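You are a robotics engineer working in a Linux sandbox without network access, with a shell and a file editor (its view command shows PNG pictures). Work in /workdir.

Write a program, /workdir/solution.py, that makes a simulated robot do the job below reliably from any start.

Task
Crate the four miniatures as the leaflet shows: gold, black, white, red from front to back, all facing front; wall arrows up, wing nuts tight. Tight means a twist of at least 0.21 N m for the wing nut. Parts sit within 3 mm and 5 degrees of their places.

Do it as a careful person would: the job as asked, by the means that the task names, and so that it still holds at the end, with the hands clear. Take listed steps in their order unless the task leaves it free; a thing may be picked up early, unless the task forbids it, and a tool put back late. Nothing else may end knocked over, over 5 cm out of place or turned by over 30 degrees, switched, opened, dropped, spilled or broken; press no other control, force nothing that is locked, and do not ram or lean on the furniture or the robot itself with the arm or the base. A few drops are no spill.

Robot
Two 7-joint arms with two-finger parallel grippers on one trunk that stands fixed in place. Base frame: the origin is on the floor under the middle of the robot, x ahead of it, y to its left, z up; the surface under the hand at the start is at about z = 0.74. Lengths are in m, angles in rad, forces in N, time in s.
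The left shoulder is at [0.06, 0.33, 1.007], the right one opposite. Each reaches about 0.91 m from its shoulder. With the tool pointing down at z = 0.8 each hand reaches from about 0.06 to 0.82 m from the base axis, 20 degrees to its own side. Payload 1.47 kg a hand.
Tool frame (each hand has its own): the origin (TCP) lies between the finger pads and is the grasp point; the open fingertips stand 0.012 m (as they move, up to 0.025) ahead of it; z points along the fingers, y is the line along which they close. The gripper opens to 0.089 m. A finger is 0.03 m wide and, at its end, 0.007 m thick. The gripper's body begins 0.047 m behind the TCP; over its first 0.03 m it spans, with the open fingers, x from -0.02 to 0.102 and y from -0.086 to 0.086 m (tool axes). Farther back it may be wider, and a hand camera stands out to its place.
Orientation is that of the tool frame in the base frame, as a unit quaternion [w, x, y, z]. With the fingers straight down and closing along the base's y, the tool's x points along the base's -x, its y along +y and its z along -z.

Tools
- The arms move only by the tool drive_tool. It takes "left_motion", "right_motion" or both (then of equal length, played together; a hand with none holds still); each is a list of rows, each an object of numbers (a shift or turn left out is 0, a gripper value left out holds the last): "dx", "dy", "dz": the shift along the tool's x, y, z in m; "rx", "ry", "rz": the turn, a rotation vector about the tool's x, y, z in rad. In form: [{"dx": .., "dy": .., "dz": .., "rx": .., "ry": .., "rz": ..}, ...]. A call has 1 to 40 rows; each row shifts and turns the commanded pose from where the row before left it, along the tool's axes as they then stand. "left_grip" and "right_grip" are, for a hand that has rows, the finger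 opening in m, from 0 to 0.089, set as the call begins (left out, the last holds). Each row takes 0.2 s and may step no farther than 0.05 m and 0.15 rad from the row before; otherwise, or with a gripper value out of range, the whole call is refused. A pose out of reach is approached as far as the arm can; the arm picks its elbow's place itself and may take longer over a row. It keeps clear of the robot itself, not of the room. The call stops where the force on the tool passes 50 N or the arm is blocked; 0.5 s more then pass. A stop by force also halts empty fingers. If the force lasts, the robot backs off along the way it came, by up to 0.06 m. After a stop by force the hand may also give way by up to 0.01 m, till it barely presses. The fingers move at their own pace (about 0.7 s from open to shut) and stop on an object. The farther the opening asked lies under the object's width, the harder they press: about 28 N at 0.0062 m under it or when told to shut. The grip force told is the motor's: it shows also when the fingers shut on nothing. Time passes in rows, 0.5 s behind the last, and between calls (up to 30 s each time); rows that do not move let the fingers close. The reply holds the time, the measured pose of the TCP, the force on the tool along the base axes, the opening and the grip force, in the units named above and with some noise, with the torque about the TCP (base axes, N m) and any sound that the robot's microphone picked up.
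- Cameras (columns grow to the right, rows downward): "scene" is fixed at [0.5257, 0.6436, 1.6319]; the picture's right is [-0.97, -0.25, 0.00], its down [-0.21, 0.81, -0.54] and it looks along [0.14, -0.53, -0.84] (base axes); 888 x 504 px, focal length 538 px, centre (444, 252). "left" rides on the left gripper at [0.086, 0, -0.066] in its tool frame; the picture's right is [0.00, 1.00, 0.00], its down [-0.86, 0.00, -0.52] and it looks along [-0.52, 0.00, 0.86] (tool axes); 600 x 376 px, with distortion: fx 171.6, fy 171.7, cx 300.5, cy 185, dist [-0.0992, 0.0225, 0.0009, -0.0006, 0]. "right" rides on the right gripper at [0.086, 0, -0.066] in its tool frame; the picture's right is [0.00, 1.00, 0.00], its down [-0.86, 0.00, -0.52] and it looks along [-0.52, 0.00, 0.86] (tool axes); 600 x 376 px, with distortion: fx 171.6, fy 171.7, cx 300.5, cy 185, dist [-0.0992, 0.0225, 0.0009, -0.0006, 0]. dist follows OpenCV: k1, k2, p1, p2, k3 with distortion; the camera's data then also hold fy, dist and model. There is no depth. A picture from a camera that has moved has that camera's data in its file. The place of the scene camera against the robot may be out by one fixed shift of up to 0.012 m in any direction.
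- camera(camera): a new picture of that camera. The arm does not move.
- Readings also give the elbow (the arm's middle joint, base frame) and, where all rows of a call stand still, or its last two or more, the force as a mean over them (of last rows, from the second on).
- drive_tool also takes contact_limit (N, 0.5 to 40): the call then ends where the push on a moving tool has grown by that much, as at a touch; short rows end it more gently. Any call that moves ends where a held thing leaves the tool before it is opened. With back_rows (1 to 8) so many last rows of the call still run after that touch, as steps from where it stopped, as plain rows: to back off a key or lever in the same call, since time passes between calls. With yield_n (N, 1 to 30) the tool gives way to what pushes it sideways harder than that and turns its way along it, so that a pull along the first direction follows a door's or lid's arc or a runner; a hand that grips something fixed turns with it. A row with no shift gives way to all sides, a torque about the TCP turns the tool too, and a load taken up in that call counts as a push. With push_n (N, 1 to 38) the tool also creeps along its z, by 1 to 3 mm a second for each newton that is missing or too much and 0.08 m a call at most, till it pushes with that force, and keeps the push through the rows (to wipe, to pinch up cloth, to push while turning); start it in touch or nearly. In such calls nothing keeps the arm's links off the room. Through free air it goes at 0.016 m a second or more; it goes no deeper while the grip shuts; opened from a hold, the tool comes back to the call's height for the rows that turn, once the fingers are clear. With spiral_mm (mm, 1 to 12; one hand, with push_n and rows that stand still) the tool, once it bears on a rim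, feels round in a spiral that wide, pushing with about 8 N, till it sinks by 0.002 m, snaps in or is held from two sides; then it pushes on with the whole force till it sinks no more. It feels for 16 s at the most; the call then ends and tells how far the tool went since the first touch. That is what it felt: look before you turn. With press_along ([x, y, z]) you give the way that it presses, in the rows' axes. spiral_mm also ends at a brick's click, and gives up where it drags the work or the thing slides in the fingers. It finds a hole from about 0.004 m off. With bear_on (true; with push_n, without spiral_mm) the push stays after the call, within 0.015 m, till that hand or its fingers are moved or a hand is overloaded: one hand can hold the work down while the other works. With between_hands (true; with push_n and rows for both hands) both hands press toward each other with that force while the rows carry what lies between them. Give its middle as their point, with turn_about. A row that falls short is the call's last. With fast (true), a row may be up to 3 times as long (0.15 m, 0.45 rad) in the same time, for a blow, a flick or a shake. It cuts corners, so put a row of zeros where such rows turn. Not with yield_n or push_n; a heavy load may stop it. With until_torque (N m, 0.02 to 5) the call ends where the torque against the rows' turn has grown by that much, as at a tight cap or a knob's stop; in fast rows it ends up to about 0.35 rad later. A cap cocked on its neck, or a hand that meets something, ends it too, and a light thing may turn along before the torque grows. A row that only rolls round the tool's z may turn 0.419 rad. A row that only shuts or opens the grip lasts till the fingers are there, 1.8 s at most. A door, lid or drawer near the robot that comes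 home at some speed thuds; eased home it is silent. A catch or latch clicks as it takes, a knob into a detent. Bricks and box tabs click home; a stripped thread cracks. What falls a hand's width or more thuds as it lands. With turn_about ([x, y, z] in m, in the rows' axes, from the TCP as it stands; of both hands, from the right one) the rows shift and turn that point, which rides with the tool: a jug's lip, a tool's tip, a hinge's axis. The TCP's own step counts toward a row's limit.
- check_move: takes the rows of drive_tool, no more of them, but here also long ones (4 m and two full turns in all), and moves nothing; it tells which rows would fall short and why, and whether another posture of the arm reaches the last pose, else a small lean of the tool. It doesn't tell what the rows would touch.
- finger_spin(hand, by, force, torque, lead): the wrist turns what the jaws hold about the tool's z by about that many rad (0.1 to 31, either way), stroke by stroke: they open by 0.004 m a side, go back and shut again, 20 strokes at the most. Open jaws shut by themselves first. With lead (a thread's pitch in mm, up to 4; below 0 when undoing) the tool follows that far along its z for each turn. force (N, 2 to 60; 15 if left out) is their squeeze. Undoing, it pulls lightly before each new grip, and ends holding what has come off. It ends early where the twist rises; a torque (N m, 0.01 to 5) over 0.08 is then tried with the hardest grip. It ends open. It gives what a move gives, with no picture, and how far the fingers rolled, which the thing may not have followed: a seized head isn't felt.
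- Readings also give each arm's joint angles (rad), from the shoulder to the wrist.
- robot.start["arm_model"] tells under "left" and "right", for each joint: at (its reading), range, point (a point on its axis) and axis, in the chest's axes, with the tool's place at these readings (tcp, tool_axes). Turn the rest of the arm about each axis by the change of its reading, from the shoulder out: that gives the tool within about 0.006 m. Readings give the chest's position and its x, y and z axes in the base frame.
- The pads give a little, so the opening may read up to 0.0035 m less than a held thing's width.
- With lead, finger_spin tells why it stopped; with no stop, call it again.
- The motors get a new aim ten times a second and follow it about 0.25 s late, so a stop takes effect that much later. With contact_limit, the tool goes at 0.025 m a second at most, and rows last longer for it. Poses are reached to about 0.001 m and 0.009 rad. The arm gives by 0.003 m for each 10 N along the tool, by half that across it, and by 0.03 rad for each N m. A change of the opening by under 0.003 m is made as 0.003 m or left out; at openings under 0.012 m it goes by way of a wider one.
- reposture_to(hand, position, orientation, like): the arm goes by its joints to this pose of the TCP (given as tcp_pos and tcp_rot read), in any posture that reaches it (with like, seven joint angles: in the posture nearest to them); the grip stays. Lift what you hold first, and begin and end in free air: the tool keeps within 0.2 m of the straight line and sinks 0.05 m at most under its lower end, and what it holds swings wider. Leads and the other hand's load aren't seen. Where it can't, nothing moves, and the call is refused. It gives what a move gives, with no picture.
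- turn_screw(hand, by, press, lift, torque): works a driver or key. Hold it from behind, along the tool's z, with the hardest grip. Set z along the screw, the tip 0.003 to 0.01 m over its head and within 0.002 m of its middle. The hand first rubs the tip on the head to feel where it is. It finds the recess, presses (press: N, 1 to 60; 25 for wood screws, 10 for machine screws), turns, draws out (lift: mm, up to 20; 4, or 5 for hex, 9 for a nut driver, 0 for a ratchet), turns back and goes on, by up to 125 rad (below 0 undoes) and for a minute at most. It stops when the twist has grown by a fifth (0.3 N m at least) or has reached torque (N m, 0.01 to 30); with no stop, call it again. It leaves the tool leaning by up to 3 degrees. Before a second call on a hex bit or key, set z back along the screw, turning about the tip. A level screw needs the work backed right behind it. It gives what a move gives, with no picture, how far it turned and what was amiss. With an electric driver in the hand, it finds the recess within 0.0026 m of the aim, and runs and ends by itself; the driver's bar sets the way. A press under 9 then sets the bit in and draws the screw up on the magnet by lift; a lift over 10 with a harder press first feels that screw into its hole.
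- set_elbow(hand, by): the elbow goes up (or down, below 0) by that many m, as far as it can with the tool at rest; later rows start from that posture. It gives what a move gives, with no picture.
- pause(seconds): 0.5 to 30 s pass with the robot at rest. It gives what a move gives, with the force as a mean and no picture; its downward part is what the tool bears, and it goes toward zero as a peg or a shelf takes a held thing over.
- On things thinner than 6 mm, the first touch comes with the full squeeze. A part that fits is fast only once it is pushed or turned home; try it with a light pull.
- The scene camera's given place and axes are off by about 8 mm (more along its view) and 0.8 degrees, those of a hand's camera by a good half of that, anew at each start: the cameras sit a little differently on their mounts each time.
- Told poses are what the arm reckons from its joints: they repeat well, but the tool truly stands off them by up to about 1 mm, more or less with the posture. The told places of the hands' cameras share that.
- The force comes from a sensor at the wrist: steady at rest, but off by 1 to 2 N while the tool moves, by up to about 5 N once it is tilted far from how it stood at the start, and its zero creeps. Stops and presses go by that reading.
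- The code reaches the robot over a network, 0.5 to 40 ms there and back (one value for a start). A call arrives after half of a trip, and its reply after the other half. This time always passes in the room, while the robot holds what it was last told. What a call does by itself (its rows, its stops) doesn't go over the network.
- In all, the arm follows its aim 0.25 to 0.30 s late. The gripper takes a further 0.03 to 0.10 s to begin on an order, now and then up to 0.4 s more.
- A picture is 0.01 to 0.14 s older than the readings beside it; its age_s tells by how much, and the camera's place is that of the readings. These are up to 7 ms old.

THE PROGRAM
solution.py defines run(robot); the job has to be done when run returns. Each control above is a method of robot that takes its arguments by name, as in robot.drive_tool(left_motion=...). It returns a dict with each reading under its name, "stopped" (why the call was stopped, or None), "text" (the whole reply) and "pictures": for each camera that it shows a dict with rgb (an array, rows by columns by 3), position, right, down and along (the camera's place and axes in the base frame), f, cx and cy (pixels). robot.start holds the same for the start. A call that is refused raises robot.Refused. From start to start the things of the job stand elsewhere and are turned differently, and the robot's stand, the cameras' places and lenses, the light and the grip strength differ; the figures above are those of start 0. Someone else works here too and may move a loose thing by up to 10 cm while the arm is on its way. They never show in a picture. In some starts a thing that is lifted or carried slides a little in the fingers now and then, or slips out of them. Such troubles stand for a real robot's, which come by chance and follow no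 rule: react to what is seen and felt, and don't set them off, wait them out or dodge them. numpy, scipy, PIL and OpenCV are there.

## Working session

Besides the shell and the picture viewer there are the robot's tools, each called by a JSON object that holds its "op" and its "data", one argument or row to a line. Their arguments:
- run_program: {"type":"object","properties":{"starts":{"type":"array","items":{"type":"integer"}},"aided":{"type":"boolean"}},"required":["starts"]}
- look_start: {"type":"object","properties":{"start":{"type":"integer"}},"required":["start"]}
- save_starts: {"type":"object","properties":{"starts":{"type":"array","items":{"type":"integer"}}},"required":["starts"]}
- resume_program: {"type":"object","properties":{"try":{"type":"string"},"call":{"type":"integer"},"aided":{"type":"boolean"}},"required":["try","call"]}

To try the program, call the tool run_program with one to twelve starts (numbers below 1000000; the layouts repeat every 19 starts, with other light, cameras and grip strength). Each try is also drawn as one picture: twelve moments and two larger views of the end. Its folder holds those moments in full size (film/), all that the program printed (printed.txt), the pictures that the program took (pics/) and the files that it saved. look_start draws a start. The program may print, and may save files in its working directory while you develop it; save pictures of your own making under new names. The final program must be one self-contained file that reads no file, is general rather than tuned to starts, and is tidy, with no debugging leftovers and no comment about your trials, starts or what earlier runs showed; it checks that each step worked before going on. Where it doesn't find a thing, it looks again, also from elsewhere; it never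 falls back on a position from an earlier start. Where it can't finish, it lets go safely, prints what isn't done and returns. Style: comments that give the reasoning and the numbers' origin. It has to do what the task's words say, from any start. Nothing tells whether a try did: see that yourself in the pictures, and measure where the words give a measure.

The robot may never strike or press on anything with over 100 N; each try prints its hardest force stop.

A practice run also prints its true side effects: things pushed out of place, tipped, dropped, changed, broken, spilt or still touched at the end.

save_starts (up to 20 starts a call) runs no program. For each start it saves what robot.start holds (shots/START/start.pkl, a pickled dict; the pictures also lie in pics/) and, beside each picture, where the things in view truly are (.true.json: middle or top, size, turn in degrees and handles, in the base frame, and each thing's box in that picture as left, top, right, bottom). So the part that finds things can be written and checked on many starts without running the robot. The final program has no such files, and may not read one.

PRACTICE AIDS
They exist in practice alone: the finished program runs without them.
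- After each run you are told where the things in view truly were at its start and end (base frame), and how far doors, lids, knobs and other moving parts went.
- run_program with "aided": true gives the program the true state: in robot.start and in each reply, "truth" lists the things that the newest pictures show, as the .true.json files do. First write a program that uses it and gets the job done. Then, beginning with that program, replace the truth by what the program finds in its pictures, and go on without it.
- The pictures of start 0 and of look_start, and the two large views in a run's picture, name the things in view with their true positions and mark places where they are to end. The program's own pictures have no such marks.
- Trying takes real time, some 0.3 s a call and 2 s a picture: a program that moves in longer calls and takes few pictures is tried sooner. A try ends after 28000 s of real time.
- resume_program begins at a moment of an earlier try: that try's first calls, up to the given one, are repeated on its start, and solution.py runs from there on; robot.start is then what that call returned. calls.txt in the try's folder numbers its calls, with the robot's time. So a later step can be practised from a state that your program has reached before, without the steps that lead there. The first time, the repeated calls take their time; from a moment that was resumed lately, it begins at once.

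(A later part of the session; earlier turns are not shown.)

```bash
cd /workdir; cat src/60_plan.py
```

```text
# ------------------------------------------------------------------ planning

# The tool in the part's frame; the shut jaws may stand closer than the width by the give.  A part that has
# to be scooped up is first raised in stages: each is the tool's pose and opening, in the frame in which it lay.
Hold = collections.namedtuple("Hold", "pose width give cost stages", defaults=[()])
# From a grasp up into free air; back is the direction in which the fingers come off the part.
Way = collections.namedtuple("Way", "poses angles opening cost back")
Move = collections.namedtuple("Move", "arm hold source lift goal target")

# Where the fingers take each kind of part, in mm: its width, the heights of the fingertips over
# its underside, and the places along it; best first.  Tips stay 1.5 mm or more over what it rests on.
GRIPS = {
    "black comb": (26, (9, 13), (0, 32, -32)),
    "blue comb": (26, (16.5,), (0, 32, -32)),
    "miniature": (13, (72, 78), (0, 25, -25)),
    "wall": (5, (95,), (0, 25, -25)),
    "lid": (20, (8,), (0, 20, -20)),
    "batten": (18, (2.5,), (0, 30, -30, 62, -62)),
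    "nut": (2.5, (NUT_BODY + 2, NUT_BODY + 3.5), (0,)),
}
# Set on its edge and tipped by this many degrees, a long part falls onto its next side: that is about 10 more
# than brings its middle over the edge, and leaves the lower finger clear of the mat.
TIPPED = {"black comb": 55, "blue comb": 56, "batten": 45, "nut": 35}
PINCH = 20.0        # holds that cost this much leave it open how the part sits in the fingers
FINGER = 15.0       # half a finger's width, mm


def hold_at(rest, tips, yaw, lean, width, give, cost):
    """The hold on a part that lies in this pose, with the middle of the fingertips' edge at this point (mm)."""
    tool = pointing_down(np.array(tips) * MM, yaw, lean * DEG) @ shift(z=-tip_reach(width * MM))
    return Hold(inverse(rest) @ tool, width * MM, give * MM, cost)


@functools.lru_cache(maxsize=None)
def holds(kind):
    """The ways to hold a part, best first.  A lean along the part brings far and near places into reach."""
    width, heights, places = GRIPS[kind]
    found, give = [], 14 if "comb" in kind else 2       # foam gives by about 9 mm
    for yaw, lean, height, along in itertools.product((0, np.pi), range(-40, 70, 10), heights, places):
        # With a lean, one corner of the tip is the lowest; it keeps that height.
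        if kind != "nut" or lean == 0:
            found.append(hold_at(np.eye(4), (along, 0, height + FINGER * abs(np.sin(lean * DEG))), yaw, lean, width, give,
                                 (lean / 20) ** 2 + abs(along) / 12 + heights.index(height) - lean / 400))
    if kind == "nut":
        # Lying, it can be stood up if taken by its wing tips, with the pads' sides 5 mm short of its base.
        rest = resting(kind, 90)[0]
        found += [hold_at(rest, (0, -11, 1.5), yaw * DEG, 0, 32, give, 6) for yaw in (90, -90)]
        # Leaning forward, it is taken likewise, but can only be laid flat; the pads' sides then stay off the mat.
        found += [hold_at(resting(kind, 119)[0], (0, -15.5, 1.5), yaw * DEG, 0, 32, give, 7) for yaw in (90, -90)]
        # On its wing tips, it is taken by the body, to be tipped over.
        found += [hold_at(resting(kind, 180)[0], (0, 0, 11.5), yaw, lean, 13.6, give, 6 + abs(lean) / 20)
                  for yaw in (0, np.pi) for lean in (0, 25, -25)]
        # Where the board's edge or a neighbour forbids that, any pinch will do to lay it elsewhere.
        # Leaning, the hand comes within 25 mm of the crate's side.
        for pose, yaw, (aside, lean) in itertools.product([resting(kind, roll)[0] for roll in (0, 90, 119)], np.arange(12) * np.pi / 6,
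                                                          ((0, 0), (6, 0), (-6, 0), (11, 0), (-11, 0), (-8, -25), (-4, -18))):
            tips = (aside * np.cos(yaw), aside * np.sin(yaw), 1.5 - FINGER * np.sin(lean * DEG))
            found.append(hold_at(pose, tips, yaw, lean, 32, 30, PINCH + abs(aside) / 6 - lean / 10 + abs(np.cos(yaw)) + abs(np.sin(2 * yaw))))
    elif kind in TIPPED:
        # On its side or upside down, a long part is taken by its top, 7 to 9 mm deep.
        for roll, yaw, lean, along in itertools.product(RESTS[kind][1:], (0, np.pi), (0, 20, -20, 40), (0, 32, -32)):
            rest, (_, width, height) = resting(kind, roll)
            tips = 0.63 * height / MM + FINGER * abs(np.sin(lean * DEG)) / 2
            found.append(hold_at(rest, (along, 0, tips), yaw, lean, width / MM, give, 6 + (lean / 20) ** 2 + abs(along) / 12))
    return sorted(found, key=lambda hold: hold.cost)


def standing(kind, quarters):
    """A plate's pose as it stands on one of its edges, turned by so many quarter turns in its own plane."""
    middle, size = bulk(kind)
    return shift(z=size[2 * (1 - quarters % 2)] / 2) @ turn(y=quarters * np.pi / 2) @ shift(*-middle)


def scoop_stages(kind, quarters, hold, side, slant, reach):
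    """One finger slants down past the edge of a lying plate, by this reach, and raises that edge about the opposite
    one until the plate lies along its pad.  Only then does it slide deeper, and the other finger close in by steps."""
    rest, (_, size) = standing(kind, quarters), bulk(kind)
    edge, pivot = shift(0, side * hold.width / 2, size[2 * (1 - quarters % 2)]), shift(0, side * hold.width / 2, 0)
    tool, stages = rest @ hold.pose, []
    # In the final hold the tips' deeper corner lies this much farther over the edge.
    deeper = edge[2, 3] - apply(tool, (0, 0, tip_reach(hold.width)))[2] + FINGER * MM * abs(tool[2, 0]) - reach
    wide = (hold.width + reach * np.sin(slant)) / np.cos(slant) + 10 * MM
    # For each stage: the share of the slant that the plate is raised by, the finger's distance from it, and the opening.
    steps = [(0, 1.5 * MM, wide)] + [(share, -MM, wide) for share in (0, 0.25, 0.5, 0.75, 1)]
    steps += [(1.0, 0, opening) for opening in np.arange(wide, hold.width + 8 * MM, -0.01)] + [(1.0, 0, hold.width)]
    for share, apart, opening in steps:
        opened = shift(0, side * (apart - (opening - hold.width) / 2), deeper * (apart != 0)) @ tool @ shift(
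            z=tip_reach(hold.width) - tip_reach(opening))
        stages.append((inverse(rest) @ pivot @ turn(x=side * slant * share) @ inverse(pivot)
                       @ edge @ turn(x=side * slant * (1 - share)) @ inverse(edge) @ opened, opening))
    return stages


@functools.lru_cache(maxsize=None)
def plate_holds(kind):
    """Holds all round a miniature or a wall that has fallen, best first."""
    width, size, found = GRIPS[kind][0], bulk(kind)[1] / MM, []
    for quarters, yaw, lean, share in itertools.product(range(4), (0, np.pi), (0, 20, -20, 40, -40, 60, -60), (0, 0.5, -0.5, 1, -1)):
        length, height = size[[2, 0] if quarters % 2 else [0, 2]]
        for depth in (18, 11):
            tips = (share * (length / 2 - FINGER), 0, height - depth + FINGER * abs(np.sin(lean * DEG)) * (depth > 15))
            hold = hold_at(standing(kind, quarters), tips, yaw, lean, width, 2, (lean / 30) ** 2 + abs(share) + (18 - depth) / 5)
            found.append(hold)
            for side, slant, reach in itertools.product(SIDES, (32, 40, 48), (17, 13, 9, 6.5)) if depth > 15 and abs(lean) < 30 else ():
                found.append(hold._replace(cost=hold.cost + slant / 30 + abs(lean) / 10 + 50 / reach,
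                                           stages=scoop_stages(kind, quarters, hold, side, slant * DEG, reach * MM)))
    return sorted(found, key=lambda hold: hold.cost)


class Room:
    """What is known to stand where, and ways for the arms through it."""

    ROOMY = 0.025       # kept on swings, whose exact path the robot chooses
    CLOSE = 0.0008      # kept by the fingers on straight moves

    def __init__(self, arms):
        self.arms, self.things, self.fixtures = arms, [], []
        self.failures = []      # tool poses at which a grasp has failed
        arms[0].other, arms[1].other = arms[::-1]

    def furnish(self, board, front, right):
        """The bench, the wall on its right, the shelves (from 1.45 m) and the leaflet.  That stands anywhere
        behind the board and leans back by more than 30 degrees, so a wedge along the board is kept free."""
        back, top = MAT[0] + BOARD_RIM + 5, (1.45 - board.pose[2, 3]) / MM
        solids = (box((front / MM, 900), (-900, 900), (-60, -BOARD_THICK), drawn=False),
                  box((-1200, 900), (right / MM - 100, right / MM), (-300, 900), drawn=False),
                  box((-900, 900), (-900, 900), (top, top + 100), drawn=False),
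                  slab(((back, -BOARD_THICK), (back + 190, 300), (900, 300), (900, -BOARD_THICK)), (-300, 700), drawn=False))
        self.fixtures = [Thing("fixture", board.pose, Shape([solid])) for solid in solids]

    def near(self, low, high, skip):
        """The standing things whose bounds reach into a box."""
        return [t for t in self.things + self.fixtures if t.hand is None and t not in skip
                and (t.extent[0] < high).all() and (t.extent[1] > low).all()]

    def clearance(self, movers, skip=(), far=ROOMY):
        """How near the (shape, pose) pairs come to anything, up to far."""
        for shape, pose in movers:
            skin = apply(pose, shape.skin)
            for thing in self.near(skin.min(0) - far, skin.max(0) + far, skip):
                far = min(far, thing.shape.clearance(apply(inverse(thing.pose), skin), far).min(),
                          shape.clearance(apply(inverse(pose) @ thing.pose, thing.shape.skin), far).min())
                if far <= 0:
                    return far
        return far

    def link_clearance(self, arm, angles, theirs):
        """How near an arm's links come to the room and to the balls round the other arm."""
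        balls, least = arm.linkage.bulges(angles), self.ROOMY
        for thing in self.near(balls[:, :3].min(0) - 0.1, balls[:, :3].max(0) + 0.1, ()):
            least = min(least, (thing.shape.clearance(apply(inverse(thing.pose), balls[:, :3])) - balls[:, 3]).min())
        mine = arm.hull(angles)
        return min(least, (np.linalg.norm(mine[:, None, :3] - theirs[:, :3], axis=2) - mine[:, 3:] - theirs[:, 3]).min())

    def posture(self, arm, tool, near=None):
        """Joint angles for a tool pose with the links clear and the other arm parked, or None.
        Folded back farther than 1.2 rad at the shoulder, the robot refuses to swing."""
        angles = arm.linkage.solve(tool, near)
        clear = angles is not None and angles[1] > -1.2 and self.link_clearance(arm, angles, arm.other.parked_hull) > 0.012
        return angles if clear else None

    def way(self, arm, part, tool, carried, openings, slide_in):
        """The way by which a hand comes to this pose, with the first of the openings that fits, or None.
        carried is the part's pose on the tool on the way back, if it is to come along.  The hand comes
        straight down, or slides in along itself for the last 40 mm."""
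        angles = self.posture(arm, tool)
        if angles is None:
            return None
        back = -tool[:3, 2] if slide_in else np.array([0, 0, 1.0])
        for cost, opening in enumerate(openings):
            gripper = gripper_shape(opening)
            if all(self.clearance([(gripper, shift(*z * back) @ tool)], [part], 0.003) > self.CLOSE for z in (0, 0.015)):
                break
        else:
            return None
        # Better an arm on its own side, with the wrist's roll far from its stops, and a pose that hasn't failed.
        cost = 0.4 * cost + 15 * max(-tool[1, 3] * arm.side - 0.12, 0) + 0.3 * max(abs(angles[6]) - 2.4, 0)
        cost += 3 * sum(np.abs((tool - failed)[:3] * (1, 1, 1, 20)).max() < 0.25 for failed in self.failures)
        if part.kind == "nut" and tool[2, 3] > 0.85:        # on its stud, it will be turned clockwise
            cost += max(-arm.linkage.wrist_up * angles[6], 0)
        poses, free, inward = [tool], None, unit((arm.linkage.shoulder - tool[:3, 3]) * (1, 1, 0))
        while len(poses) < 20:
            # Straight up while that is in reach; then, once the part is free, up and toward the shoulder.
            up = 0.02 * (back if len(poses) < 3 else np.array([0, 0, 1.0]))
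            for aside, step in enumerate([up, 0.02 * inward + (0, 0, 0.01)][:1 + (up[2] == 0.02)]):
                tool = shift(*step) @ poses[-1]
                movers = [(gripper, tool)] + ([] if carried is None else [(part.shape, tool @ carried)])
                higher = self.posture(arm, tool, angles)
                if higher is not None and self.clearance(movers[:1 + aside], [part], 0.005) > (0.004 if aside else self.CLOSE):
                    cost += 0.15 * aside
                    break
            else:
                return free
            poses, angles = poses + [tool], higher
            if tool[2, 3] - poses[0][2, 3] > 0.075 and self.clearance(movers, [part]) >= self.ROOMY:
                free = Way(poses, angles, opening, cost, back)
                low = np.vstack([apply(at, shape.corners) for shape, at in movers]).min(0)
                if not self.near(np.r_[tool[:2, 3] - 0.13, low[2] - self.ROOMY], tool[:3, 3] + 0.13, [part] + self.fixtures):
                    break
        return free

    def way_to(self, arm, part, pose, hold):
        """The way by which an arm lifts a part from this pose (or brings it there), or None."""
        # Under 12 mm the fingers would go by way of a wider opening.
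        openings = np.maximum(hold.width + np.array([0.014, 0.009, 0.005]), 0.013)
        tool = pose @ hold.pose
        return self.way(arm, part, tool, inverse(hold.pose), openings, abs(tool[2, 1]) > 0.3 and pose is part.pose)

    def ways_from(self, arm, part, pose, hold):
        """The way down to a part and the way up with it, or None.  They differ if it is scooped up."""
        if not hold.stages:
            way = self.way_to(arm, part, pose, hold)
            return way and (way, way)
        (first, opening), (last, _) = hold.stages[0], hold.stages[-1]
        source = self.way(arm, part, pose @ first, None, [opening], True)
        for tool, opening in hold.stages[1:] if source else ():
            if self.posture(arm, pose @ tool) is None or self.clearance([(gripper_shape(opening), pose @ tool)], [part], 0.003) < self.CLOSE:
                return None
        raised = pose @ last @ inverse(hold.pose)
        if source and self.clearance([(part.shape, shift(z=0.02) @ raised)], [part], 0.003) > 0:
            lift = self.way(arm, part, pose @ last, inverse(hold.pose), [hold.width], False)
            return lift and (source, lift)
        return None

    def best_move(self, part, pose, goals, choices=None):
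        """The cheapest way for one arm to take a part from this pose to one of the goals, or None."""
        best, least = None, np.inf
        for hold in choices or [hold for hold in holds(part.kind) if hold.cost < PINCH]:
            if hold.cost >= least:
                break
            for arm in self.arms:
                reached = [goal for goal in goals if arm.linkage.may_reach(goal @ hold.pose)]
                tool = pose @ (hold.stages[0][0] if hold.stages else hold.pose)
                ways = reached and arm.linkage.may_reach(tool) and self.ways_from(arm, part, pose, hold)
                for goal in reached if ways else ():
                    target = self.way_to(arm, part, goal, hold)
                    if target:
                        move = Move(arm, hold, *ways, goal, target)
                        cost = hold.cost + move.source.cost + target.cost + 0.1 * np.abs(move.lift.angles - target.angles).max()
                        if cost < least and self.joins(part, move):
                            best, least = move, cost
                        if len(goals) > 4:
                            break
            least -= 0.05 if best else 0        # a fair move ends the search soon
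        return best

    def joins(self, part, move):
        """Whether there are routes to the one way, and with the part from there to the other."""
        arm, empty = move.arm, [(gripper_shape(move.source.opening), np.eye(4))]
        loaded = empty + [(part.shape, inverse(move.hold.pose))]
        return (self.route(arm, arm.park, move.source.angles, empty, arm.other.parked_hull)
                and self.route(arm, move.lift.angles, move.target.angles, loaded, arm.other.parked_hull, [part]))

    def route(self, arm, start, goal, carried, theirs, skip=(), share=1.0):
        """Postures that lead from start to goal with room all round, or None.  carried lists the
        (shape, pose) pairs on the tool; share is how much of the usual room will do.
        Raising the shoulder gives the detours."""
        def room(angles):
            tool = arm.linkage.forward(angles)[0]
            return min(self.clearance([(shape, tool @ pose) for shape, pose in carried], skip),
                       self.link_clearance(arm, angles, theirs) + 0.008)

        def free(a, b):
            count = int(np.abs((b - a) * (12, 12, 8, 10, 6, 6, 4)).max()) + 1
            return all(room(a + (b - a) * (k + 1) / count) > needed for k in range(count))

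        needed, raised = share * min(0.018, 0.8 * room(start), 0.8 * room(goal)), -np.eye(7)[1]
        options = [[]] + [vias for up in (0.15, -0.1, 0.3, 0.5) for vias in (
            [(start + goal) / 2 + up * raised], [start + up * raised], [goal + up * raised],
            [start + up * raised, goal + up * raised])] + [[arm.park], [start + 0.3 * raised, arm.park, goal + 0.3 * raised]]
        for vias in options:
            if all(via[1] > -1.25 for via in vias) and all(map(free, [start] + vias, vias + [goal])):
                return vias + [goal]
        return None

    def camera_posture(self, arm, point, distance, yaw):
        """A posture from which the camera looks down at a point, about as asked; or None."""
        for farther, aside, lean in itertools.product((1, 1.15, 1.35), (0, 25, -25, 55, -55), (20, 5, 35, -10, 50)):
            tool = pointing_down((0, 0, 0), yaw + aside * DEG, lean * DEG)
            camera = tool @ TOLD_MOUNT
            tool[:3, 3] = point - camera[:3, 3] - farther * distance * camera[:3, 2]
            angles = self.posture(arm, tool)
            # Close by its own shoulder the arm can't swing on.
            if angles is not None and abs(angles[0]) < 1.5 and self.clearance([(gripper_shape(arm.opening), tool)]) >= self.ROOMY:
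                return angles
        return None

    def watch_postures(self, arm, point, theirs):
        """Postures, nearest first, from which the camera sees a point from the front corner on the arm's own
        side.  The hand stands upright enough to fit in there; the point lies toward the wide picture's side."""
        for distance, bearing, mirror in itertools.product((0.17, 0.2, 0.24, 0.28, 0.33), (50, 65, 35, 80), SIDES):
            yaw = np.pi - arm.side * bearing * DEG
            away = turn(z=yaw)[:3, 0]
            tool = turn(*30 * DEG * np.cross((0, 0, 1), away)) @ pointing_down((0, 0, 0), yaw + mirror * np.pi / 2, 20 * DEG)
            tool[:3, 3] = point + distance * (away + (0, 0, 0.55)) - (tool @ TOLD_MOUNT)[:3, 3]
            angles = self.posture(arm, tool)
            if (angles is not None and self.link_clearance(arm, angles, theirs) > 0.02
                    and self.clearance([(gripper_shape(arm.opening), tool)]) >= self.ROOMY):
                yield angles
```

```bash
cd /workdir; cat src/70_job.py
```

```text
# ------------------------------------------------------------------ the cell: moving about and looking

class Lost(Exception):
    """A part is gone for good, so the job can't be finished."""


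def missing(part):
    """The trouble of a part that isn't where it was thought to be.  Unless it is packed, it has to be sought."""
    part.lost = part.seat is None
    return Trouble(f"the {part.kind} is not where it should be")


LOOSE_PARTS = {"lid": 1, "blue comb": 2, "black comb": 2, "batten": 2, "nut": 4}
# How far fits may move a camera's mount, and the board or the crate; both stand level.
MOUNT_SLACK = (0.005, 0.005, 0.005, 0.01, 0.01, 0.01)
LEVEL = (0.004, 0.004, 0.003, 0.002, 0.002, 0.02)
# How far they may move the crate between two looks, and the camera of an arm that looks on,
# which truly stands up to 1 mm off its readings.
NUDGED = (0.003, 0.003, 0.001, 0.002, 0.002, 0.02)
ASKEW = (0.001, 0.001, 0.001, 0.004, 0.004, 0.004)
NUT_SCORE = 0.2         # nuts score 0.25 to 0.7, marks on the bench under 0.2


def note(*a): pass


class Cell:
    """The arms, and what they have found on the bench."""

    def __init__(self, robot):
        self.robot = robot
        self.arms = self.left, self.right = [Arm(robot, hand) for hand in ("left", "right")]
        self.room = Room(self.arms)
        self.things = self.room.things
        self.board = self.crate = self.edges = None

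    def parts(self, kind, placed=False):
        return [t for t in self.things if t.kind == kind and (t.seat is not None) == placed]

    def arrange(self, things=(), poses=()):
        """Gives things these poses; what is packed goes along with the crate."""
        for thing, pose in zip(things, poses):
            thing.pose = pose
        for part in self.things:
            if part.seat is not None:
                part.pose = self.crate.pose @ part.seat

    def swing(self, arm, angles):
        """Takes an arm to a posture past the other one as it stands.  False if it didn't get there."""
        carried = [(gripper_shape(arm.opening), np.eye(4))] + ([(arm.held.shape, arm.held.pose)] if arm.held else [])
        theirs = arm.other.hull(arm.other.angles)
        # A route that was planned from a few mm away may have become a little narrower.
        route = next(filter(None, (self.room.route(arm, arm.angles, angles, carried, theirs, share=s) for s in (1, 0.7))), None)
        if not route:
            return False
        arrived = all(map(arm.swing, route))
        arm.parked = arrived and angles is arm.park
        return arrived

    def go(self, arm, angles):
        """Takes an arm to a posture, with the other one parked."""
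        arm.retreat()
        if angles is not arm.park and not arm.other.parked:
            self.go(arm.other, arm.other.park)
        for _ in range(3):
            if self.swing(arm, angles):
                return
            note('go failed', arm.hand, arm.angles, angles, arm.reply['stopped'])
            arm.parked = False
            arm.move(shift(z=0.04) @ arm.pose, contact_limit=10)
        raise Trouble(f"the {arm.hand} arm found no way")

    def look_at(self, arm, point, distance, yaw):
        """A list with one picture of a point, or with none if the arm can't look there."""
        angles = self.room.camera_posture(arm, np.array(point), distance, yaw * DEG)
        if angles is None:
            return []
        self.go(arm, angles)
        return [arm.look()]

    def scan(self, arm, spots, distance):
        """Pictures of (x, y, yaw) spots on the board."""
        return [view for x, y, yaw in spots
                for view in self.look_at(arm, apply(self.board.pose, (x, y, 0)), distance, yaw)]

    def place_board(self, views):
        pose = find_board(views, 0.74 + BOARD_THICK * MM)
        if pose is not None:
            self.board = Thing("board", pose)
            for arm in self.arms:
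                arm.mount.colour = mat_colour([v for v in views if v.hand == arm.hand], self.board)
            self.edges = bench_edges(views, self.board)
            self.room.furnish(self.board, *self.edges)
        return pose is not None

    def others(self, part):
        return [t for t in self.things if t is not part and t.hand is None]

    def chart(self, views, cell, around=None, but=None):
        """A chart of the bench, or of 0.25 m of it round a point; what is known on it, and where something can lie."""
        xs, ys = (self.edges[0] - 0.05, 0.27), (self.edges[1], 0.47)
        if around is not None:
            xs, ys = (np.clip(np.add(at, (-0.25, 0.25)), *limits)
                      for at, limits in zip(apply(inverse(self.board.pose), around), (xs, ys)))
        known = [t for t in self.others(but) if t is not self.board]
        chart = Chart(self.board.pose, xs, ys, cell, views, known)
        return chart, known, (chart.xs[:, None] > self.edges[0] + 0.005) & (chart.xs[:, None] < 0.2) & (chart.ys > self.edges[1] + 0.02)

    def find(self, kind, views, count, around=None, but=None):
        """Up to that many parts of a kind that lie on the board or the bench and are not known yet."""
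        chart, known, allowed = self.chart(views, 2 * MM if kind == "nut" else 3 * MM, around, but)
        if kind == "nut":
            return [nut for score, nut in search_nuts(chart, self.board, known, allowed, count)[:count] if score > NUT_SCORE]
        return search(kind, chart, self.board, known + [self.board], allowed, count)

    def survey(self):
        """Finds the board, calibrates the cameras on it and on the crate, and finds all parts.
        Returns the pictures."""
        views = [arm.view(self.robot.start["pictures"][arm.hand]) for arm in self.arms]
        if not self.place_board(views):
            for arm in self.arms:
                arm.swing(arm.park)
                views.append(arm.look())
            if not self.place_board(views):
                raise Trouble("the board is not in sight")
        # Until the parts are known, all over the board counts as taken up to the studs' height.
        self.things.append(Thing("fixture", self.board.pose, Shape([box((-200, 200), (-500, 430), (0, 140), drawn=False)])))
        views += self.scan(self.right, [(0, -0.25, 0)], 0.42) + self.scan(self.left, [(0, 0.25, 0)], 0.42)
        self.place_board(views)
        racked = [Thing(kind, pose) for kind in ("miniature", "wall") for pose in rack_places(kind, self.board)]
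        self.things[:] = [self.board] + racked
        self.crate = self.spot_crate(views)
        self.things.append(self.crate)
        views += self.scan(self.left, [(0.05, 0.27, 0), (-0.05, 0.27, 0), (-0.15, 0.27, 0)], 0.32)
        middle = apply(self.crate.pose, (0, 0, 0.06))
        for arm, yaws in ((self.left, (70, 0, -100)), (self.right, (100, 0, -70))):
            views += [view for yaw in yaws for view in self.look_at(arm, middle - (0.04, 0, 0), 0.26, yaw)]
        self.calibrate(views[2:])
        views += self.scan(self.right, [(-0.09, -0.16, 0), (0.08, -0.2, 20), (0.06, -0.4, 20), (-0.09, -0.4, 0)], 0.28)
        self.sort_racks(racked, views[2:])
        self.find_loose(views[2:], LOOSE_PARTS)
        return views[2:]

    def spot_crate(self, views):
        """The crate's floor is a wooden square like the lid, but lies nearer the board's middle."""
        chart, _, allowed = self.chart(views, 4 * MM)
        wood, shown = chart.draw(lambda view: [likeness(view, "wood", "bench")], FLOOR * MM)
        (score, place), = chart.rectangles(wood, 1 - wood, shown, (0.176, 0.176), np.arange(-20, 21, 4) * DEG,
                                           (np.abs(chart.xs[:, None]) < 0.1) & (np.abs(chart.ys) < 0.12), 1)
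        note('crate', score, as_six(inverse(self.board.pose) @ place) * 1000)
        if score < 0.15:
            raise Trouble("the crate is not in sight")
        return Thing("crate", place)

    def calibrate(self, views):
        """The mounts are up to 20 mm off.  Crate and board bring them close; only then are the fingers,
        which lie so near that they shift by many pixels, found where the model has them."""
        free = {self.crate: LEVEL, self.board: LEVEL, **{arm.mount: MOUNT_SLACK for arm in self.arms}}
        known, before, tries = [self.crate, self.board], [thing.pose for thing in free], []
        # Colour places the crate only within 20 mm.  A true fit finds over 0.65 of its edges, a false one under 0.5.
        for x, y in ((0, 0), (15, 0), (-15, 0), (0, 15), (0, -15), (30, 0), (-30, 0)):
            self.arrange(free, [before[0] @ shift(x * MM, y * MM)] + before[1:])
            for targets, reaches in ((known, (14, 9, 5, 3)), (known + [v.gripper for v in views], (8, 5, 3, 2))):
                support = fit(views, targets, free, self.things, reaches)
            note('calibrated', x, y, np.round([s[0] for s in support[:4]], 2))
            tries.append((min(support[0][0], support[1][0]), [thing.pose for thing in free]))
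            if tries[-1][0] > 0.62:
                break
        support, poses = max(tries, key=lambda t: t[0])
        if support < 0.5:
            raise Trouble("the cameras could not be calibrated")
        self.arrange(free, poses)
        self.edges = bench_edges(views, self.board)
        self.room.furnish(self.board, *self.edges)

    def sort_racks(self, racked, views):
        """Measures what stands in the racks, and tells the miniatures' colours and which way each part faces."""
        places = [pose for kind in ("miniature", "wall") for pose in rack_places(kind, self.board)]
        for part, part.pose in zip(racked, places):
            support = fit(nearest_views(views, part.middle, 4), [part], {part: slack_at_rest(part)}, self.things)[0][0]
            note(part.kind, round(support, 2))
        if not name_frames(self.parts("miniature"), views, self.things):
            raise Trouble("the miniatures are not in sight")
        for part in racked:
            views = self.inspect(part, views, 0.05)
            part.stray = not rests_plainly(part, self.board)

    def inspect(self, plate, views, enough):
        """Tells which way round a plate is.  While the pictures show too little, it looks at each face
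        in turn.  Returns all pictures."""
        for side in (1, -1, None):
            if orient(plate, views, self.others(plate)) > enough or side is None:
                return views
            normal = plate.pose[:3, 1] * (1, 1, 0) * np.sign(plate.pose[0, 1])
            views = views + self.look_at(self.nearer_arm(plate.middle), plate.middle + 0.13 * side * normal - (0.03, 0, 0), 0.2, 0)

    def find_loose(self, views, counts):
        """Finds the parts that lie about; for any that are missing, it looks again from elsewhere."""
        for spots in ([], [(-0.14, -0.05, 40), (-0.14, -0.3, -40), (0.1, -0.3, 50), (0, -0.48, -30)], [(-0.14, 0.15, 0), (0, 0.3, 40)]):
            for x, y, yaw in spots:
                views = views + self.scan(self.right if y < 0 else self.left, [(x, y, yaw)], 0.25)
            missing = {kind: count - sum(t.kind == kind for t in self.things) for kind, count in counts.items()}
            for kind, count in missing.items():
                found = self.find(kind, views, count) if count else []
                self.things += found
                missing[kind] -= len(found)
            note('missing', missing)
            if not any(missing.values()):
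                return

    def refine(self, views, rise):
        """Fits all parts and both mounts together, on a board that has been felt to lie this much higher."""
        for thing in self.things:
            thing.pose = shift(z=rise) @ thing.pose
        for arm in self.arms:
            arm.mount.pose = shift(z=-rise) @ arm.mount.pose
        self.board.pose = flat(*self.board.pose[:3, 3], yaw_of(self.board.pose))
        bed(self.crate, self.board)
        parts = [t for t in self.things if t.kind in GRIPS and t.kind != "nut"]
        free = {t: slack_at_rest(t, overhangs(t, self.board)) for t in parts}
        free.update({t: np.multiply(LEVEL, (1, 1, 0, 0, 0, 1)) for t in (self.crate, self.board)})
        free.update({arm.mount: MOUNT_SLACK for arm in self.arms})
        fit(views, parts + [self.crate, self.board], free, self.things, (4, 3, 2, 2))
        for thing in parts:
            bed(thing, self.board)
        self.room.furnish(self.board, *self.edges)
        note('refined', [as_six(inverse(TOLD_MOUNT) @ a.mount.pose) * 1000 for a in self.arms])

    def free_spots(self, part, room, zones=()):
        """Upright poses on the mat, this far clear of all else and outside the zones; first those that both arms reach easily."""
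        racks = Thing("racks", self.board.pose, Shape([box((-140, 140), (140, 400), (0, 20), drawn=False)]))
        others = [t for t in self.things if t not in (part, self.board) and t.hand is None] + [racks]
        spots = [self.board.pose @ flat(x * MM, y * MM, 0, yaw * DEG)
                 for x in range(-140, 141, 20) for y in range(-400, 141, 10) for yaw in (0, 90)[:1 + (part.kind != "nut")]]
        # A nut needs room for a slanting hand; long parts are laid close by the crate, to leave that room.
        beside = 0.22 if part.kind == "nut" else 0.1
        spots.sort(key=lambda spot: np.hypot((spot[0, 3] - 0.44) / 2, spot[1, 3] - self.crate.pose[1, 3] + beside))
        given = []
        for spot in spots:
            skin = apply(spot, part.shape.skin)
            if ((np.abs(apply(inverse(self.board.pose), skin)[:, :2]) / MM < MAT).all()
                    and all(np.abs(spot - earlier).max() > 0.025 for earlier in given)
                    and all(t.distance(skin) > room for t in others) and all(zone.distance(skin) > 0 for zone in zones)):
                given.append(spot)
                yield spot

    def nearer_arm(self, point):
        return self.left if point[1] > 0.05 else self.right

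    def ground(self, point):
        """What a nut at this point lies on: the board, or in its stead the top of the packed lid.
        Returns that, and the things that stand out over it."""
        for lid in self.parts("lid", True):
            top = lid.pose @ shift(z=LID_THICK * MM)
            if point[2] > top[2, 3]:
                over = [(t, [s for s in t.shape.solids if apply(t.pose, s.corners)[:, 2].max() > top[2, 3] + 3 * MM])
                        for t in self.things if t.seat is not None or t is self.crate]
                return Thing("board", top), [Thing(t.kind, t.pose, Shape(solids)) for t, solids in over if solids]
        return self.board, self.others(self.board)

    def look_closer(self, nut):
        """From 0.15 m a pixel is 1 mm, which a nut needs."""
        arm, (ground, things) = self.nearer_arm(nut.middle), self.ground(nut.middle)
        views = [view for yaw in (0, 70, -70) for view in self.look_at(arm, nut.middle, 0.15, yaw)]
        score, found = settle_nut(shift(*nut.middle), views, ground, [t for t in things if t is not nut]) if views else (1, nut)
        note('   closer %.2f' % score, nut.middle * 1000, '->', found.middle * 1000, 'x', found.pose[:3, 0], 'z', found.pose[:3, 2], [v.n for v in views])
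        if score < NUT_SCORE / 2:       # in doubt, the fingers will tell
            raise missing(nut)
        nut.pose, nut.vague = found.pose, False
        bed(nut, ground)

    def shell(self):
        """The crate, and the parts on top that hide most of it from above once it is shut."""
        return [self.crate] + self.parts("lid", True) + self.parts("batten", True)

    def follow_crate(self, views, but=None):
        """Measures the crate anew.  A true fit finds 0.65 to 0.85 of its edges, a false one under 0.6."""
        bed(self.crate, self.board)
        free = {self.crate: NUDGED, **{v.mount: ASKEW for v in views if v.watched}}
        before = [thing.pose for thing in free]
        best, poses = 0.5, before
        for yaw, reaches in [(0, (5, 3, 2))] + [(yaw, (14, 9, 5, 3, 2)) for yaw in (0, 3, -3, 6, -6)]:
            self.arrange(free, [before[0] @ turn(z=yaw * DEG)] + before[1:])
            supports, counts = np.transpose(fit(views, [t for t in self.shell() if t is not but], free, self.things, reaches))
            if counts.sum() > 100 and np.average(supports, weights=counts) > best + 0.01:
                best, poses = np.average(supports, weights=counts), [thing.pose for thing in free]
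            if best > 0.65 or counts.sum() <= 100:
                break
        self.arrange(free, poses)
        note('   crate', '%.2f %d' % (best, counts.sum()), yaw, as_six(inverse(before[0]) @ self.crate.pose) * 1000, 'views', [v.n for v in views])

    def spot_nut(self, nut, views, place):
        """The pose of a nut near a place, or None: on the board or the bench, on the lid, or slipped over a stud."""
        chart, known, allowed = self.chart(views, 2 * MM, place, nut)
        found = search_nuts(chart, self.board, known, allowed, 1)
        lid, things = self.ground(self.crate.middle + (0, 0, 0.1))
        if lid is not self.board:
            chart = Chart(lid.pose, (-0.09, 0.09), (-0.09, 0.09), 2 * MM, views, things)
            found += search_nuts(chart, lid, things, (np.abs(chart.grid[..., :2]) < 0.083).all(-1), 1)
            for (x, y), yaw in itertools.product(CORNERS, range(0, 180, 20)):
                guess = Thing("nut", self.crate.pose @ seat_at(STUD * x, STUD * y, NUT_SEAT + LET_GO["nut"], yaw))
                if np.linalg.norm((guess.middle - place)[:2]) < 0.01:
                    (support, count), = fit(views, [guess], {guess: (0.0005, 0.0005, 0.002, 0.02, 0.02, 0.2)}, known, (3, 2, 2))
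                    found.append((support * (support > 0.55 and count > 100), guess))
        score, found = max(found, key=lambda f: f[0], default=(0, None))
        note('   nut %.2f' % score)
        return found.pose if score > NUT_SCORE else None

    def spot(self, part, views, place, fell):
        """The pose of a larger part near a place, or None.  Most drop straight down, or back into a rack."""
        guesses = [fell, part.pose] + [seat for seat in (self.crate.pose @ s.seat for s in LEAFLET if s.kind == part.kind)
                                       if np.linalg.norm((seat - fell)[:2, 3]) < 0.015]
        if part.kind in LOOSE_PARTS:
            guesses += [found.pose for found in self.find(part.kind, views, 1, place, part)]
        else:
            guesses += [rack @ shift(x) for rack in rack_places(part.kind, self.board) for x in (-0.012, 0, 0.012)
                        if np.linalg.norm((rack - fell)[:2, 3]) < 0.05]
        return locate(part.kind, views, self.others(part), place, guesses)

    def seek(self, part):
        """Finds a part that has fallen or been moved: round its last place, or else anywhere on the bench."""
        fell = part.pose
        part.pose = shift(z=self.board.pose[2, 3] - part.extent[0][2]) @ fell
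        places = apply(self.board.pose, [(x, y, 0) for x, y in ((-0.08, -0.35), (0.05, -0.15), (-0.15, 0), (0.05, 0.15), (0, 0.35))])
        for place in [part.middle] + sorted(places, key=lambda place: np.linalg.norm(place - part.middle)):
            # Five pictures from all sides; over the crate they are taken from higher up.
            over_crate = np.abs(place - self.crate.middle)[:2].max() < 0.14
            point = np.r_[place[:2], self.board.pose[2, 3] + (0.12 if over_crate else 0.0 if part.kind == "nut" else 0.05)]
            views = [view for x, y, yaw in ((-0.03, 0, 0), (0.05, 0.12, -20), (-0.14, 0.1, -20), (-0.14, -0.1, 20), (0.05, -0.12, 20))
                     for view in self.look_at(self.nearer_arm(place), point + (x, y, 0), 0.25, yaw)]
            if len(views) > 1:
                self.follow_crate(views)
                pose = self.spot_nut(part, views, place) if part.kind == "nut" else self.spot(part, views, place, fell)
                note('SOUGHT', part.kind, place * 1000, None if pose is None else (pose[:3, 3] * 1000, pose[2, :3]), [v.n for v in views])
                if pose is not None:
                    break
        else:
            raise Lost(f"a {part.kind} can't be found")
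        part.pose, part.lost, part.vague = pose, False, part.kind == "nut"
        if part.kind not in LOOSE_PARTS:
            part.pose = min(likenesses(part.kind, pose), key=lambda like: gap(fell, like)[1])
            # Lying, it shows only one face; standing, it has to show its sun or its arrows.
            self.inspect(part, views, 0.1 if abs(pose[2, 1]) < 0.5 else -1)
        if part.kind == "nut":
            part.stray = part.extent[0][2] > self.ground(part.middle)[0].pose[2, 3] + 0.01
            part.vague = not part.stray
        else:
            part.stray = not rests_plainly(part, self.board)
            if not part.stray and part.kind in LOOSE_PARTS:
                bed(part, self.board)
        note('   stray', part.stray)
```

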